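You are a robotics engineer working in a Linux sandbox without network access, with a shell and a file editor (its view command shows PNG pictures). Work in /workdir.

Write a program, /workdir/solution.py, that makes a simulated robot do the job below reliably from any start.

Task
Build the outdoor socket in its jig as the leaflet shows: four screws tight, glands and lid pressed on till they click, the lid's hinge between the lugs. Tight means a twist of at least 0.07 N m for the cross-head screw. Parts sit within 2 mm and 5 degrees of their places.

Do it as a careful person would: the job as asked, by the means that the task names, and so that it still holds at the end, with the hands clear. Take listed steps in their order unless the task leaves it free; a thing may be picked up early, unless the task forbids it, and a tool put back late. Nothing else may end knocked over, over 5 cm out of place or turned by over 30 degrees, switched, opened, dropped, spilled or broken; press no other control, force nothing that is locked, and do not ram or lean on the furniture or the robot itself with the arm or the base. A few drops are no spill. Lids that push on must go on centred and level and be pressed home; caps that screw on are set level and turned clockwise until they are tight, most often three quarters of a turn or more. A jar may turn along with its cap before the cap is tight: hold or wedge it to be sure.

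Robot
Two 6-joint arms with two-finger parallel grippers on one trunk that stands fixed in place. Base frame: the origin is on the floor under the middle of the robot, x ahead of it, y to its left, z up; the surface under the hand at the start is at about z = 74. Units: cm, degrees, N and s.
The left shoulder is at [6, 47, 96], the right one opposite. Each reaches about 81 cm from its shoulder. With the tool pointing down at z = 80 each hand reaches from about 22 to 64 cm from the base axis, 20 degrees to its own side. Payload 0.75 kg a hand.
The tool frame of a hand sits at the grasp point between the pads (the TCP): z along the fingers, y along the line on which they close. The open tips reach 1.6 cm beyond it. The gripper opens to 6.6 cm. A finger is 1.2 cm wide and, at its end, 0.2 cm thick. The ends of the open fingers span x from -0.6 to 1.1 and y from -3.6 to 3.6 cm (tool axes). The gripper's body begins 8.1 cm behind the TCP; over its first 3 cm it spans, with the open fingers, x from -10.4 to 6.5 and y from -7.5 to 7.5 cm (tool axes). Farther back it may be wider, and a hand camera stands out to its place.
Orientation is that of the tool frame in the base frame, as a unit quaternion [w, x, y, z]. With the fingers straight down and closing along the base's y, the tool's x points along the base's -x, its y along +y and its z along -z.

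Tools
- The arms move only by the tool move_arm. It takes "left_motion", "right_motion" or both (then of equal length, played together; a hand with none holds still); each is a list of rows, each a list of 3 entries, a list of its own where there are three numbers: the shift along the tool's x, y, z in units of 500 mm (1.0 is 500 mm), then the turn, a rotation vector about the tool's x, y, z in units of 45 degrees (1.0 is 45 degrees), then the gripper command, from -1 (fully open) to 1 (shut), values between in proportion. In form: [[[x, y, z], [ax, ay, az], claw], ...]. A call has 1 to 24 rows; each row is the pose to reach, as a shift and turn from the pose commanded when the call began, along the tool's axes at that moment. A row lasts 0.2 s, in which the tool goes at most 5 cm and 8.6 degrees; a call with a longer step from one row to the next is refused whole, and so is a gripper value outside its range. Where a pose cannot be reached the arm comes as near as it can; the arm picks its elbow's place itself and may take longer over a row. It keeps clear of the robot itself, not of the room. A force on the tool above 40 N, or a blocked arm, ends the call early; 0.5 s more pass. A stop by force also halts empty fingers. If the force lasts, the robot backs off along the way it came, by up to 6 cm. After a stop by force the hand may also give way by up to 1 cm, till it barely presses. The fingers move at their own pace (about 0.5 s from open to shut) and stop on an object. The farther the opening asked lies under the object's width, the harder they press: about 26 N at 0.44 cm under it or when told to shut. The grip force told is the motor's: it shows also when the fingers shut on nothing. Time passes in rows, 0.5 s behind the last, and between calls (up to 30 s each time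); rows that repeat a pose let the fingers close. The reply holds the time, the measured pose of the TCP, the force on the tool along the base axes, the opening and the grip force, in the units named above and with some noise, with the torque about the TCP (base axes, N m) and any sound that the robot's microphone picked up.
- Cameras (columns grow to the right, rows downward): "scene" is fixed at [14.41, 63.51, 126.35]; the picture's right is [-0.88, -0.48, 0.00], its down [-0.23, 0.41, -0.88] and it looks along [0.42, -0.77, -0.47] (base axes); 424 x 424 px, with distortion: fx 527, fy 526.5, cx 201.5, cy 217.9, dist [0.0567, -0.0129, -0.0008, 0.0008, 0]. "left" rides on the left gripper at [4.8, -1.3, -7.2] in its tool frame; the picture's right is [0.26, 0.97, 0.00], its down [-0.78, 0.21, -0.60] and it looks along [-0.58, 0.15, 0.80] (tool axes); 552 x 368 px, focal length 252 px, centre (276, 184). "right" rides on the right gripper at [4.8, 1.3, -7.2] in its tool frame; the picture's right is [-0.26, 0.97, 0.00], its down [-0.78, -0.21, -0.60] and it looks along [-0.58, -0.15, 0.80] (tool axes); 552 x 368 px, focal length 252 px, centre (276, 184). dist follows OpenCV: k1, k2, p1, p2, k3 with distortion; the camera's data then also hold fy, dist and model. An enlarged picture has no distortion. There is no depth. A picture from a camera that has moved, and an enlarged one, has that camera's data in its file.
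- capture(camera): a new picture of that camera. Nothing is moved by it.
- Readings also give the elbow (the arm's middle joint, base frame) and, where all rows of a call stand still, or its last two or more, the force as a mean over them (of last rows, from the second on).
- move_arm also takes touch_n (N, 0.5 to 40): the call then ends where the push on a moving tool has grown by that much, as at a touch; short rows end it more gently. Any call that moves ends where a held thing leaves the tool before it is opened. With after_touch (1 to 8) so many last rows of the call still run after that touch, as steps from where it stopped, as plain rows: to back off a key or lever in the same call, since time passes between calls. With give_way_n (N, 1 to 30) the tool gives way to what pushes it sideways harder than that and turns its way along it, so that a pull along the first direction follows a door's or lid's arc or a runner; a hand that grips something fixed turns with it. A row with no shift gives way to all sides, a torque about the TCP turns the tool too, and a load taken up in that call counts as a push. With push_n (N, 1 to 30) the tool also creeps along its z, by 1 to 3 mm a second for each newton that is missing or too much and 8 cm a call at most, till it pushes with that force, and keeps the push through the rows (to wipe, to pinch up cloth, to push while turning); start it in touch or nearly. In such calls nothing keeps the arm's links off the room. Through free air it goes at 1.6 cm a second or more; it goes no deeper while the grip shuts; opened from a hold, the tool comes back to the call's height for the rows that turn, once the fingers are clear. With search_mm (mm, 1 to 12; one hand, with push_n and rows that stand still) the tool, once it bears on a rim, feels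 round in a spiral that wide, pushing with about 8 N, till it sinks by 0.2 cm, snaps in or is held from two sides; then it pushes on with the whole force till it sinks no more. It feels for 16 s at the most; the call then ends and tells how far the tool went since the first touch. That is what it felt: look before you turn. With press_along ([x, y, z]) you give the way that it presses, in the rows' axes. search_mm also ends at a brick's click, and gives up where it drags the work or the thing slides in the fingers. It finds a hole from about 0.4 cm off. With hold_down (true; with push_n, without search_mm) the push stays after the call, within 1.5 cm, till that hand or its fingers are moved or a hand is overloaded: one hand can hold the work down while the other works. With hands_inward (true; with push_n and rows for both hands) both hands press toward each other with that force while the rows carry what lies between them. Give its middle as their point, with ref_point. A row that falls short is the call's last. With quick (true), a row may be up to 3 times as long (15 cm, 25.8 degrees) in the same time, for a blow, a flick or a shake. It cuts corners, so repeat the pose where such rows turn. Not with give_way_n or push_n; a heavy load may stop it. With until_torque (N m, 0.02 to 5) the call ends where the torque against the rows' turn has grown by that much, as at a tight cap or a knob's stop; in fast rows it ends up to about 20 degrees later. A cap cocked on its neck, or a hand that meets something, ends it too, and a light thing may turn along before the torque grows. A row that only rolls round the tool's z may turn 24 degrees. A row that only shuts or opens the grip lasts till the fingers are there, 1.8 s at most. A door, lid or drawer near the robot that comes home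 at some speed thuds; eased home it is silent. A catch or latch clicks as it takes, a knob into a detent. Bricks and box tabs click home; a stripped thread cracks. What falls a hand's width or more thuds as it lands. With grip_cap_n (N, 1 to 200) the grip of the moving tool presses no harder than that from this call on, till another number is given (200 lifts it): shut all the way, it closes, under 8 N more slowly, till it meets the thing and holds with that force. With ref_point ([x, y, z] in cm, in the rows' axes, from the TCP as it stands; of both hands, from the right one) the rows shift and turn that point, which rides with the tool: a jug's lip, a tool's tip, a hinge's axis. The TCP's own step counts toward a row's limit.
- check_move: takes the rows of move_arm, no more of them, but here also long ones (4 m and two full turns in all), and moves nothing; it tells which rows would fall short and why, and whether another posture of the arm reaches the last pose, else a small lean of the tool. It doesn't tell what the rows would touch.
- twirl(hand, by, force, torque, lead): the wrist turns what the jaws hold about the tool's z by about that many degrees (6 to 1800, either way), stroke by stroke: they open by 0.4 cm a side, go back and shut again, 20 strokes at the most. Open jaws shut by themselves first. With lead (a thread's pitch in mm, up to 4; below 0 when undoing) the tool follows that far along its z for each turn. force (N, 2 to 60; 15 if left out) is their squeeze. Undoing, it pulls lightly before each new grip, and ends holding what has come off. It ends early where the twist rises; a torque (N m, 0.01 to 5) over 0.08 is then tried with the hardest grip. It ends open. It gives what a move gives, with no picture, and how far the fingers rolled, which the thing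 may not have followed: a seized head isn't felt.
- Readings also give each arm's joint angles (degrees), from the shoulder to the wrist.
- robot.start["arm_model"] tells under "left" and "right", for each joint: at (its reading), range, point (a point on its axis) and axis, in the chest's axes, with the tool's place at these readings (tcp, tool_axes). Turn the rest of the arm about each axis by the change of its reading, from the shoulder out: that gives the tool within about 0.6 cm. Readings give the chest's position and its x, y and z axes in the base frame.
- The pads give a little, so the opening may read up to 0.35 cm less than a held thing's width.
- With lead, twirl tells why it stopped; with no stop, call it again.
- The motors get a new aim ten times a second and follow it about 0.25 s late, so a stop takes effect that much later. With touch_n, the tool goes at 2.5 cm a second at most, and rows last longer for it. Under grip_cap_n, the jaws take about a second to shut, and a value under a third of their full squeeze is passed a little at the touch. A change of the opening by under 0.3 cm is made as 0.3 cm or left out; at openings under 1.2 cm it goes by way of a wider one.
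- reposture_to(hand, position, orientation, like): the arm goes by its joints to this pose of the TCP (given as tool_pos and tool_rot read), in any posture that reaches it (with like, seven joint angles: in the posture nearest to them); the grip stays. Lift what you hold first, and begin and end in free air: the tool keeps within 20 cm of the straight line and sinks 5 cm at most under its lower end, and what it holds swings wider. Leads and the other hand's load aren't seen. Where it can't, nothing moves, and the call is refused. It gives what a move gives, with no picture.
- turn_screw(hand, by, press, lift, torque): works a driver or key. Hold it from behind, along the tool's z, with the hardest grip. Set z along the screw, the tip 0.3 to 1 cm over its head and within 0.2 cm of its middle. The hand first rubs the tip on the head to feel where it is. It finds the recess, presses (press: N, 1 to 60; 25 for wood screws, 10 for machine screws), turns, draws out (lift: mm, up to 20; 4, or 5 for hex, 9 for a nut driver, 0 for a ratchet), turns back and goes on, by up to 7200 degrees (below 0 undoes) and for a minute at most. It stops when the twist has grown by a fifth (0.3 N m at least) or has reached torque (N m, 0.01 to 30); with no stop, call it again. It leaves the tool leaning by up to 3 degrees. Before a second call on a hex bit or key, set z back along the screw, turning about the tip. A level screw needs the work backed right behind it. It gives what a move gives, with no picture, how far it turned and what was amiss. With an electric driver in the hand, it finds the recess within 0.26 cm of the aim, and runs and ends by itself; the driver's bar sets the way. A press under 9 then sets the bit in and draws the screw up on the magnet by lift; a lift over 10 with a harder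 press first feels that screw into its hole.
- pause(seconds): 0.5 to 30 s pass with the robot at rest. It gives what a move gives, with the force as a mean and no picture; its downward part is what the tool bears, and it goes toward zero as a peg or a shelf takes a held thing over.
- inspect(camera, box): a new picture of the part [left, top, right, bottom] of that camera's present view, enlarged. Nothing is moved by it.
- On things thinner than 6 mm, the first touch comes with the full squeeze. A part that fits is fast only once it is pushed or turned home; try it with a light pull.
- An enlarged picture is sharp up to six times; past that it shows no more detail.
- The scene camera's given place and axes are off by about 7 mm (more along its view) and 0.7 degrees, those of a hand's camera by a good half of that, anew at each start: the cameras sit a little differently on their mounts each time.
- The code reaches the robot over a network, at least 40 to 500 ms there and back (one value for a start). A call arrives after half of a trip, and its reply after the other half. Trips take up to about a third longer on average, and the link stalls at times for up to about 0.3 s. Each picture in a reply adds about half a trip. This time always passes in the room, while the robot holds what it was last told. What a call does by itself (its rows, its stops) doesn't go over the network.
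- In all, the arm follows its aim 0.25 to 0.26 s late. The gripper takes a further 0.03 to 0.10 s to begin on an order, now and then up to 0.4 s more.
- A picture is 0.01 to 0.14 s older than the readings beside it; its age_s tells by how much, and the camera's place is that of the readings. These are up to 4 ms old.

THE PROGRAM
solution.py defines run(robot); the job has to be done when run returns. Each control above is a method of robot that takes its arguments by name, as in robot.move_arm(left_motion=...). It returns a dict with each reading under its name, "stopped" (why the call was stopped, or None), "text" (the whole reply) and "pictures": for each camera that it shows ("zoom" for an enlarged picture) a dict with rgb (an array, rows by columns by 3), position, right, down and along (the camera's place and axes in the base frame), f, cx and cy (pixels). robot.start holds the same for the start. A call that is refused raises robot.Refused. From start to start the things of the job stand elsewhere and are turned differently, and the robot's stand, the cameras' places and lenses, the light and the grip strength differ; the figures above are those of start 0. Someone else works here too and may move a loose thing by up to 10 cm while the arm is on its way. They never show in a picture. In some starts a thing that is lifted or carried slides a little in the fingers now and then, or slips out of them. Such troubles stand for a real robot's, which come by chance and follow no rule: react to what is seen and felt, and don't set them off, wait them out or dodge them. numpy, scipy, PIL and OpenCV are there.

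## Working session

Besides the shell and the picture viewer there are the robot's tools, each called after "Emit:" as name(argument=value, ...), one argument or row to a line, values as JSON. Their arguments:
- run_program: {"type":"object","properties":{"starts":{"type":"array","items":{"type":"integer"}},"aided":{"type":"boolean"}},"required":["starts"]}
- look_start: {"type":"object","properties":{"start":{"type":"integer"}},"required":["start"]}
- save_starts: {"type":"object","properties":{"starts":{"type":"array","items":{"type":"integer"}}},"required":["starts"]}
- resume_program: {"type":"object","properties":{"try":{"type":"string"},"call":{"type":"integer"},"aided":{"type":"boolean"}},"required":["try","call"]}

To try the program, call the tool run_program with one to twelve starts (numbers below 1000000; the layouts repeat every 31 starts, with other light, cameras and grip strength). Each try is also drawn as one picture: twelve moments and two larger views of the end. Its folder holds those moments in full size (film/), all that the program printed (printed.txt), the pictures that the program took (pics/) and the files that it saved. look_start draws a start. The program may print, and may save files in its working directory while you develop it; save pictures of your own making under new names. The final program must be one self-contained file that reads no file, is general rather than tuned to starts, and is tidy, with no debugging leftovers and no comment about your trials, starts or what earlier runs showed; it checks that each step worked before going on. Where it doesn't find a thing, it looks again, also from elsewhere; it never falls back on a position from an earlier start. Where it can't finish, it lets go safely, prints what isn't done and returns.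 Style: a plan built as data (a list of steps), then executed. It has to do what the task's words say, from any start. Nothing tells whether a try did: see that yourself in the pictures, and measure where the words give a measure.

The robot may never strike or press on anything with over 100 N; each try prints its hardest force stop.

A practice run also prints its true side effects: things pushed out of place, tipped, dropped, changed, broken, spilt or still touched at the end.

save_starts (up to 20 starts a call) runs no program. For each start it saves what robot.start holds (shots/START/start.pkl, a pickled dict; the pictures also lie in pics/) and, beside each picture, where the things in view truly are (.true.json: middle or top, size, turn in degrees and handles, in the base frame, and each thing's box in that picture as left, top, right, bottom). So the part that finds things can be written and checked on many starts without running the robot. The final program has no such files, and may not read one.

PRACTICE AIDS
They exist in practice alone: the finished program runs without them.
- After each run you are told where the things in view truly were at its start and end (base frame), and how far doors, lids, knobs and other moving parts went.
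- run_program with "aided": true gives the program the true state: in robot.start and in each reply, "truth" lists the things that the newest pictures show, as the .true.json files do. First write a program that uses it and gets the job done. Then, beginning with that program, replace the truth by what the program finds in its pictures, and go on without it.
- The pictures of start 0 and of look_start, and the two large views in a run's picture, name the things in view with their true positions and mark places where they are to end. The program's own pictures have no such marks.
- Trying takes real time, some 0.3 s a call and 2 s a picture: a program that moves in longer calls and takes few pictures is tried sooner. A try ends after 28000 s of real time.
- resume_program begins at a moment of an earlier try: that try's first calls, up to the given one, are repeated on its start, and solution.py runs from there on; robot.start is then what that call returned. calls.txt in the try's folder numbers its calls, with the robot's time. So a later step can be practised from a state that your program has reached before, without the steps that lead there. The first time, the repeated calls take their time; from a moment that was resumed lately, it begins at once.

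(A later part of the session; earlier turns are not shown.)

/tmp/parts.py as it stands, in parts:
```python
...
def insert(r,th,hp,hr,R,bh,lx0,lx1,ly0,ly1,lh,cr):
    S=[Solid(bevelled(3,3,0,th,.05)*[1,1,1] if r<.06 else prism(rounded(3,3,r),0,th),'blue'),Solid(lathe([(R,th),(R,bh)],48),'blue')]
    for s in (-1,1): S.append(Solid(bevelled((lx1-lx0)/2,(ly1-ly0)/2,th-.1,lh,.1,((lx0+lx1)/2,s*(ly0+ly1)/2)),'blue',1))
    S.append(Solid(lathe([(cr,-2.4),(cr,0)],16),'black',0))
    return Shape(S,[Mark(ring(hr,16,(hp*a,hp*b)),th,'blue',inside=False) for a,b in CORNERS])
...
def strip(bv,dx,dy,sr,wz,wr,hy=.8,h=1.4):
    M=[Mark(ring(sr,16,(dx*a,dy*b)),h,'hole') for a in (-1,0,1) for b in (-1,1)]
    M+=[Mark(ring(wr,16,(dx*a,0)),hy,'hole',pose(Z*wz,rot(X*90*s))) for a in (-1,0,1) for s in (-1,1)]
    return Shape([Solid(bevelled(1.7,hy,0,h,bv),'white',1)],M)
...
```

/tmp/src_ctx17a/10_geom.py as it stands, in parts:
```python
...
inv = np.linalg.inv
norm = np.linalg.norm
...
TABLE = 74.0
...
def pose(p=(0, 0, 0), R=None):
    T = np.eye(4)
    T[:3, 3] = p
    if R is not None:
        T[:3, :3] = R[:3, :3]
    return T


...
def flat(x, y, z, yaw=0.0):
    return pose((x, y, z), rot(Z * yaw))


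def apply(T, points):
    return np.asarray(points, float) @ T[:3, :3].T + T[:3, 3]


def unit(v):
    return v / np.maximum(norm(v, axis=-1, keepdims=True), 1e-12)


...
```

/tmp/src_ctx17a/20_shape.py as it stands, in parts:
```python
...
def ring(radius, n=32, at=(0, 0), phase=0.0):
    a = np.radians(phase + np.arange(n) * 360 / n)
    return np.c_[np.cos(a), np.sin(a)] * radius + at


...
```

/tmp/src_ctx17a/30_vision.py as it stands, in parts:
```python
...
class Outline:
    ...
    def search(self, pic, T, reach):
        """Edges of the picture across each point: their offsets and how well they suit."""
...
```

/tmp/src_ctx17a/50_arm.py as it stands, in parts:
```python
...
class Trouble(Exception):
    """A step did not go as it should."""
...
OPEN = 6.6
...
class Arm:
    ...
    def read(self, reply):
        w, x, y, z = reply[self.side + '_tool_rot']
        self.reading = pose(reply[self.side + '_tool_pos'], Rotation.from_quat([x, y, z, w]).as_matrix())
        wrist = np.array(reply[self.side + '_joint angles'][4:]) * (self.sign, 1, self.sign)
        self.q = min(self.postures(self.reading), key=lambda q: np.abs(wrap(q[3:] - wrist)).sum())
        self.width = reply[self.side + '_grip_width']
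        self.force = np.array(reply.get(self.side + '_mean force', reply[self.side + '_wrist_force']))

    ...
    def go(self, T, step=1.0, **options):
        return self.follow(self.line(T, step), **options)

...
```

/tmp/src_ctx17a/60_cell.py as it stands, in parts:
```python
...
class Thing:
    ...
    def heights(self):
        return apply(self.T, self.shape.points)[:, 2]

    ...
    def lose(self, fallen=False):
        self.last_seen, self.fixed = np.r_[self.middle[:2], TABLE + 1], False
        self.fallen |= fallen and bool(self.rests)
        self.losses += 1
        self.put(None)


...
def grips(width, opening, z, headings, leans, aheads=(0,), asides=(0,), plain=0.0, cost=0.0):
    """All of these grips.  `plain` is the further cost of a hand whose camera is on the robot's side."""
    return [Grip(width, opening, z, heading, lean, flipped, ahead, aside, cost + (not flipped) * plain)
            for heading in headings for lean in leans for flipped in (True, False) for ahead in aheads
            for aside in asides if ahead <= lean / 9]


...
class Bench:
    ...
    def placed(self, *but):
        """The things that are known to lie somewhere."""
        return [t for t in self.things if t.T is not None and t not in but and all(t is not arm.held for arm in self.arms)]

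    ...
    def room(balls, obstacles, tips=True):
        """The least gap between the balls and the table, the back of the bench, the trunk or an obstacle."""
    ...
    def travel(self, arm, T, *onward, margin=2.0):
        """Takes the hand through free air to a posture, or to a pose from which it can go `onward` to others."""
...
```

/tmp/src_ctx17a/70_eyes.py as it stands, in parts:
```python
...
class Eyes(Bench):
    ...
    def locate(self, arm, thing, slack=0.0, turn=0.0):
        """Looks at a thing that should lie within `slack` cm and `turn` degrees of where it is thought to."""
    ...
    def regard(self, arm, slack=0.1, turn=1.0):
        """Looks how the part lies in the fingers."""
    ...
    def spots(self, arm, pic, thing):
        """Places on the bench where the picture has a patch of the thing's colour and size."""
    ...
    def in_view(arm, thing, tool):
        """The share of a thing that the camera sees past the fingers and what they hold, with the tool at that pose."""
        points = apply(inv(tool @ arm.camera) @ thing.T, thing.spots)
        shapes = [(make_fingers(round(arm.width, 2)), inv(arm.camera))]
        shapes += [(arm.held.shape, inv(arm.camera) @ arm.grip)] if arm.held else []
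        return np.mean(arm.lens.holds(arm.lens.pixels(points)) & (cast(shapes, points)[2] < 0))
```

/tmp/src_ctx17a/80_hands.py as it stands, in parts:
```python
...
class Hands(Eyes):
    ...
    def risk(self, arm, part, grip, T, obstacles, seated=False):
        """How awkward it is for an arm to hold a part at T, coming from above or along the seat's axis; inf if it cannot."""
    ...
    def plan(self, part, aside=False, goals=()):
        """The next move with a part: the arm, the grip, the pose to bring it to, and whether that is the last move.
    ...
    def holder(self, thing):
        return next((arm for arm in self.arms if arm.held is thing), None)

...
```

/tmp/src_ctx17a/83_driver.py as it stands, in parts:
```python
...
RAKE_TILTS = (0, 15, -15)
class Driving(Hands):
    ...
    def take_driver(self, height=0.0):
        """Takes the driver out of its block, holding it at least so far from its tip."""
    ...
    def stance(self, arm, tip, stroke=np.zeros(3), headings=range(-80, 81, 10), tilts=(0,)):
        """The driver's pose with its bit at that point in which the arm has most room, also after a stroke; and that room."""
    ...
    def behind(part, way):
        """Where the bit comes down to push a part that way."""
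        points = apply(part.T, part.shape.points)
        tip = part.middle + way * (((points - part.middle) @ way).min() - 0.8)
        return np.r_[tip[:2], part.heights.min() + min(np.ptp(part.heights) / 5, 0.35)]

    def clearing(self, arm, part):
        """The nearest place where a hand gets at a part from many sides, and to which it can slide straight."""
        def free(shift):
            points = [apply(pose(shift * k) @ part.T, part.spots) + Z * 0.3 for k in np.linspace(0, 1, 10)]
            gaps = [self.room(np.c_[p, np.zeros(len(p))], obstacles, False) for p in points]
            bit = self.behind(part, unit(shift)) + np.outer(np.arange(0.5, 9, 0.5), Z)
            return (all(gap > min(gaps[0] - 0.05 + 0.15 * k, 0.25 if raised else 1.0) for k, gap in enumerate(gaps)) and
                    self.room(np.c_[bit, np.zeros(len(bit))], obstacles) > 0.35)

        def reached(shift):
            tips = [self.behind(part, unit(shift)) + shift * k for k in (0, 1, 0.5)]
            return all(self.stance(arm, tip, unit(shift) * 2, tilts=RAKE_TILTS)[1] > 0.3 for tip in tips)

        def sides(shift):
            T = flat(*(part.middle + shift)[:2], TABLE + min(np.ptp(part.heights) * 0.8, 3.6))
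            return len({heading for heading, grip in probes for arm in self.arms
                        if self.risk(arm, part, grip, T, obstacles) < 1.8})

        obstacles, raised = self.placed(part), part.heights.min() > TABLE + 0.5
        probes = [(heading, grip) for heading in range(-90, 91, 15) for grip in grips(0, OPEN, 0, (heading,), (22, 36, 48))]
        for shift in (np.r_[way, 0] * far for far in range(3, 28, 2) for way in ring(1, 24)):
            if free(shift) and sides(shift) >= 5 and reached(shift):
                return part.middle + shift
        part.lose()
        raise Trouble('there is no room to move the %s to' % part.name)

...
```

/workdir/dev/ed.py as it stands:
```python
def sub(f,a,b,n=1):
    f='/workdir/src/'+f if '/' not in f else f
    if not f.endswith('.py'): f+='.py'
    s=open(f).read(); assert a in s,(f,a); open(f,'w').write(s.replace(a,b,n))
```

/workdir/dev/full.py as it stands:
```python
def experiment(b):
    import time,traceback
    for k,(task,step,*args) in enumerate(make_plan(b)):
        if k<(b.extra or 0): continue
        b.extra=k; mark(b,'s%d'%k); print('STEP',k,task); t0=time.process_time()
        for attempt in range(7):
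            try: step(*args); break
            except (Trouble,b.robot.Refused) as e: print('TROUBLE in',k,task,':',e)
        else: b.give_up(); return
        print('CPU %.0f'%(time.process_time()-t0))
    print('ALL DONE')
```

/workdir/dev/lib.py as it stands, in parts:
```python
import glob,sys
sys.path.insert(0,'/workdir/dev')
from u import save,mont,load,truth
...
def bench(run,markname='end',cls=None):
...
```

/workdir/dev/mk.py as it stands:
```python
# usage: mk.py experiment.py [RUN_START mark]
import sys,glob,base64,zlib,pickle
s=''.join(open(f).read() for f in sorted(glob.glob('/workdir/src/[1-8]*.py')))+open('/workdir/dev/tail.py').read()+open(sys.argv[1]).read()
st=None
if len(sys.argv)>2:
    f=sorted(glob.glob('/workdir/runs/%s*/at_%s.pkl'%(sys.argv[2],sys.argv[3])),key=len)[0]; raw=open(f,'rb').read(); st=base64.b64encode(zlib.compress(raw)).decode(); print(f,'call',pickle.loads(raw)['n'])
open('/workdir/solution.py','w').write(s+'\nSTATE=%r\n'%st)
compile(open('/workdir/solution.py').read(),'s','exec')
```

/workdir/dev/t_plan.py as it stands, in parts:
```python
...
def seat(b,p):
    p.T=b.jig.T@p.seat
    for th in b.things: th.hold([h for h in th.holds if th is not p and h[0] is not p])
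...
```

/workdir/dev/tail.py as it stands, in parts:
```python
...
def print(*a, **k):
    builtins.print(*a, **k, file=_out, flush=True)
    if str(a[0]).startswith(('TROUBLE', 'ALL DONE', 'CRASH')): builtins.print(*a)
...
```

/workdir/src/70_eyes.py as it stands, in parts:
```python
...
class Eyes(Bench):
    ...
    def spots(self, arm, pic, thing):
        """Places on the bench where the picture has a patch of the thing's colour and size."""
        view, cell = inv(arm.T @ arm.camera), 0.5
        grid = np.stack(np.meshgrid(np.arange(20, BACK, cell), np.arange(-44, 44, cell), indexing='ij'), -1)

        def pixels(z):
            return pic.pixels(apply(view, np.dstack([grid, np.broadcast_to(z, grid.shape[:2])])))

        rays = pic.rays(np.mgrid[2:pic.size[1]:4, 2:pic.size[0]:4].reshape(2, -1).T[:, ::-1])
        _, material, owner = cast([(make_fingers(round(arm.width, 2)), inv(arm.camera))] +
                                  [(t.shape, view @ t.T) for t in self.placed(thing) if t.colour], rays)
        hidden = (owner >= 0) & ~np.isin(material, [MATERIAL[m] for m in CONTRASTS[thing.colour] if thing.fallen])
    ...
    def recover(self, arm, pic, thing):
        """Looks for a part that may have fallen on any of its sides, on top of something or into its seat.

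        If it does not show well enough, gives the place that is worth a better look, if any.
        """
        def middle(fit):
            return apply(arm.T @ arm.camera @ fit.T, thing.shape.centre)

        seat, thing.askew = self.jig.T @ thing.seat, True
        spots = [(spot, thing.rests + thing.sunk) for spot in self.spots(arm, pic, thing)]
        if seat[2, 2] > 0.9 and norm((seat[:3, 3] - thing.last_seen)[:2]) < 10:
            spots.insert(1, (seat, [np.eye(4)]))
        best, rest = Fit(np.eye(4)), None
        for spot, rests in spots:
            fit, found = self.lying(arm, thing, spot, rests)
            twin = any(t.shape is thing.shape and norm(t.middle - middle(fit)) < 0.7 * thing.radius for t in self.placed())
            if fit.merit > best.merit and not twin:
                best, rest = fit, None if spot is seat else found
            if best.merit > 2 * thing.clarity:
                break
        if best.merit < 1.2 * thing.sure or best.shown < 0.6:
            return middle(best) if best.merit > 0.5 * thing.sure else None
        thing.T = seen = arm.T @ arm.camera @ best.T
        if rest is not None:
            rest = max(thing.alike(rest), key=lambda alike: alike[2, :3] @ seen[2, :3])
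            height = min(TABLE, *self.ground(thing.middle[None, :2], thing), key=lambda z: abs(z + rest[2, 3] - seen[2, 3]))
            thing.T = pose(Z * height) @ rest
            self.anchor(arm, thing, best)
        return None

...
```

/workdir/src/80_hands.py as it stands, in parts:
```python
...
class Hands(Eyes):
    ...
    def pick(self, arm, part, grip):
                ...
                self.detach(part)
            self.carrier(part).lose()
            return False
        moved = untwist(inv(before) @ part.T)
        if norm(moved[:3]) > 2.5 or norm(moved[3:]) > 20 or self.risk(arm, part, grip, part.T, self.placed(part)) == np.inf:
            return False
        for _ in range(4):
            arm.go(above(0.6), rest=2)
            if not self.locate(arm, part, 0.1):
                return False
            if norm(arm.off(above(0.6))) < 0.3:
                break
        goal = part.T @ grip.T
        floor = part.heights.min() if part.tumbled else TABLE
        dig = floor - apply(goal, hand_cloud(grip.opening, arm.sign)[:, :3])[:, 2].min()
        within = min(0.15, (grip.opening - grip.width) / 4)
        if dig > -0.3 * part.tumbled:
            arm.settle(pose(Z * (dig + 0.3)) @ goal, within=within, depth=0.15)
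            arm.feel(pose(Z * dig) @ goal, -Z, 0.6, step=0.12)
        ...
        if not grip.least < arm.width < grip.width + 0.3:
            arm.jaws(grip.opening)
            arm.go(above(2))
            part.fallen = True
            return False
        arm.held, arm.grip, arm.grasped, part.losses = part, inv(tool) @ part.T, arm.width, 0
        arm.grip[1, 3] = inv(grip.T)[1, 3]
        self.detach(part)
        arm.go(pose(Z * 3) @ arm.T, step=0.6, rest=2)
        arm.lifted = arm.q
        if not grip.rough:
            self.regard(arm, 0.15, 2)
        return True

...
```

View /workdir/runs/064_start148/film.png

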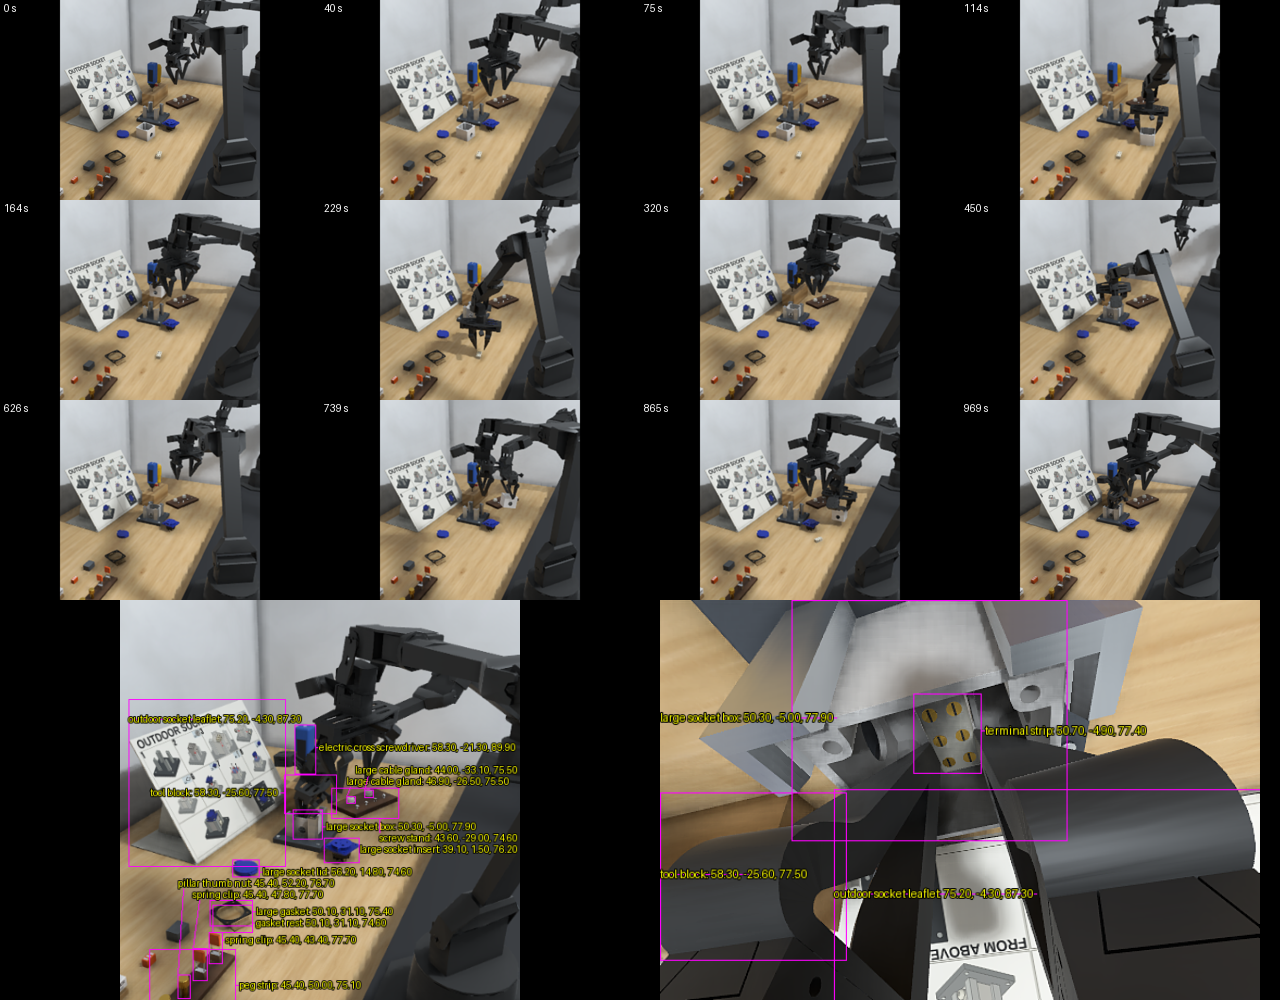

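```bash
cd /workdir; export OMP_NUM_THREADS=1 OPENBLAS_NUM_THREADS=1; cat dev/ed.py; cat > /tmp/p.py <<'EOF'
import sys; sys.path.insert(0,'/workdir/dev')
from ed import sub
s=open('/workdir/src/83_driver.py').read()
i=s.index('    def clearing(self, arm, part):')
s=s[:i]+'''    def slides(self, part, shift, margin):
        """Whether the bit gets behind a part to push it by that shift, and it soon has a margin to all things on its way."""
        obstacles = self.placed(part)
        points = [apply(pose(shift * k) @ part.T, part.spots) + Z * 0.3 for k in np.linspace(0, 1, 10)]
        gaps = [self.room(np.c_[p, np.zeros(len(p))], obstacles, False) for p in points]
        bit = self.behind(part, unit(shift)) + np.outer(np.arange(0.5, 9, 0.5), Z)
        return (all(gap > min(gaps[0] - 0.05 + 0.15 * k * margin, max(margin, 0.25)) for k, gap in enumerate(gaps)) and
                self.room(np.c_[bit, np.zeros(len(bit))], obstacles) > 0.35)

    def clearing(self, arm, part):
        """The nearest place where a hand gets at a part from many sides, and to which it can slide straight."""
        def reached(shift):
            tips = [self.behind(part, unit(shift)) + shift * k for k in (0, 1, 0.5)]
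            return all(self.stance(arm, tip, unit(shift) * 2, tilts=RAKE_TILTS)[1] > 0.3 for tip in tips)

        def sides(shift):
            T = flat(*(part.middle + shift)[:2], TABLE + min(np.ptp(part.heights) * 0.8, 3.6))
            return len({heading for heading, grip in probes for arm in self.arms
                        if self.risk(arm, part, grip, T, obstacles) < 1.8})

        obstacles, raised = self.placed(part), part.heights.min() > TABLE + 0.5
        probes = [(heading, grip) for heading in range(-90, 91, 15) for grip in grips(0, OPEN, 0, (heading,), (22, 36, 48))]
        for margin, enough in ((0.25 if raised else 1.0, 5), (0, 5), (0, 1)):
            for shift in (np.r_[way, 0] * far for far in range(3, 28, 2) for way in ring(1, 24)):
                if self.slides(part, shift, margin) and sides(shift) >= enough and reached(shift):
                    return part.middle + shift
        part.lose()
        raise Trouble('there is no room to move the %s to' % part.name)

    def rake(self, part):
        """Pushes a part along with the driver's bit, stroke by stroke, to where a hand reaches it."""
        def stroke():
            way = (goal - part.middle) * (1, 1, 0)
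            return self.behind(part, unit(way)), unit(way) * min(norm(way) + 1, 4.2)

        arm = self.holder(self.driver) or self.take_driver(18)
        goal, part.fallen, part.askew = self.clearing(arm, part), True, True
        for _ in range(20):
            if norm((goal - part.middle)[:2]) < 1.5:
                return
            if not self.slides(part, (goal - part.middle) * (1, 1, 0), 0):
                goal = self.clearing(arm, part)
            T, comfort = self.stance(arm, *stroke(), tilts=RAKE_TILTS)
            if comfort < -0.2:
                raise Trouble('the driver does not get behind the ' + part.name)
            self.travel(arm, pose(Z * 3) @ T @ inv(arm.grip), T @ inv(arm.grip), margin=1.0)
            self.regard(arm)
            before = part.middle
            if not self.locate(arm, part, 1.0, 16) and self.in_view(arm, part, arm.T) > 0.7:
                part.lose()
                raise Trouble('the %s does not show' % part.name)
            goal = goal + part.middle - before
            tip, shift = stroke()
            tool = pose(tip, T) @ inv(arm.grip)
            for step in (Z * 3, Z * 0, shift, shift * 0.85, shift * 0.85 + Z * 3):
                arm.go(pose(step) @ tool, step=0.4)
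            part.T = pose(shift * 0.6) @ part.T
            if part.heights.min() > TABLE + 0.5 or not self.locate(arm, part, 2.0, 56):
                part.lose()
                self.search([part])
                if self.plan(part):
                    return
'''
open('/workdir/src/83_driver.py','w').write(s)
sub('70_eyes','np.arange(-44, 44, cell)','np.arange(-60, 60, cell)')
sub('70_eyes','''        if seat[2, 2] > 0.9 and norm((seat[:3, 3] - thing.last_seen)[:2]) < 10:
            spots.insert(1, (seat, [np.eye(4)]))''','''        mouth = pose(seat[:3, 3] + 0.6 * seat[:3, 2] * (1, 1, 0))
        if norm((seat[:3, 3] - thing.last_seen)[:2]) < 10:
            spots.insert(1, (mouth, [pose(R=seat)]))''')
sub('70_eyes','None if spot is seat else found','None if spot is mouth else found')
sub('80_hands','''            if not self.locate(arm, part, 0.1):
                return False''','''            if not self.locate(arm, part, 0.1):
                part.losses += 1
                return False''')
sub('80_hands','''        arm.go(pose(Z * 3) @ arm.T, step=0.6, rest=2)
        arm.lifted''','''        seat = self.jig.T @ part.seat
        arm.go(pose((seat[:3, 2] if norm((part.T - seat)[:3, 3]) < 2 else Z) * 3) @ arm.T, step=0.6, rest=2)
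        arm.lifted''')
EOF
python3 /tmp/p.py; cat > /tmp/t.py <<'EOF'
import sys; sys.path.insert(0,'/workdir/dev')
from lib import *
b=bench('064_start151','end'); 
print(b.strip.T, b.strip.last_seen, b.driver.T)
EOF
python3 /tmp/t.py
```

```text
def sub(f,a,b,n=1):
    f='/workdir/src/'+f if '/' not in f else f
    if not f.endswith('.py'): f+='.py'
    s=open(f).read(); assert a in s,(f,a); open(f,'w').write(s.replace(a,b,n))
[[ 0.251 -0.968  0.006 58.437]
 [ 0.968  0.251  0.    -5.173]
 [-0.002  0.006  1.    73.98 ]
 [ 0.     0.     0.     1.   ]] [58.458 -5.193 75.   ] None
```

```bash
cd /workdir; python3 dev/mk.py dev/full.py
```

```text
(no output)
```

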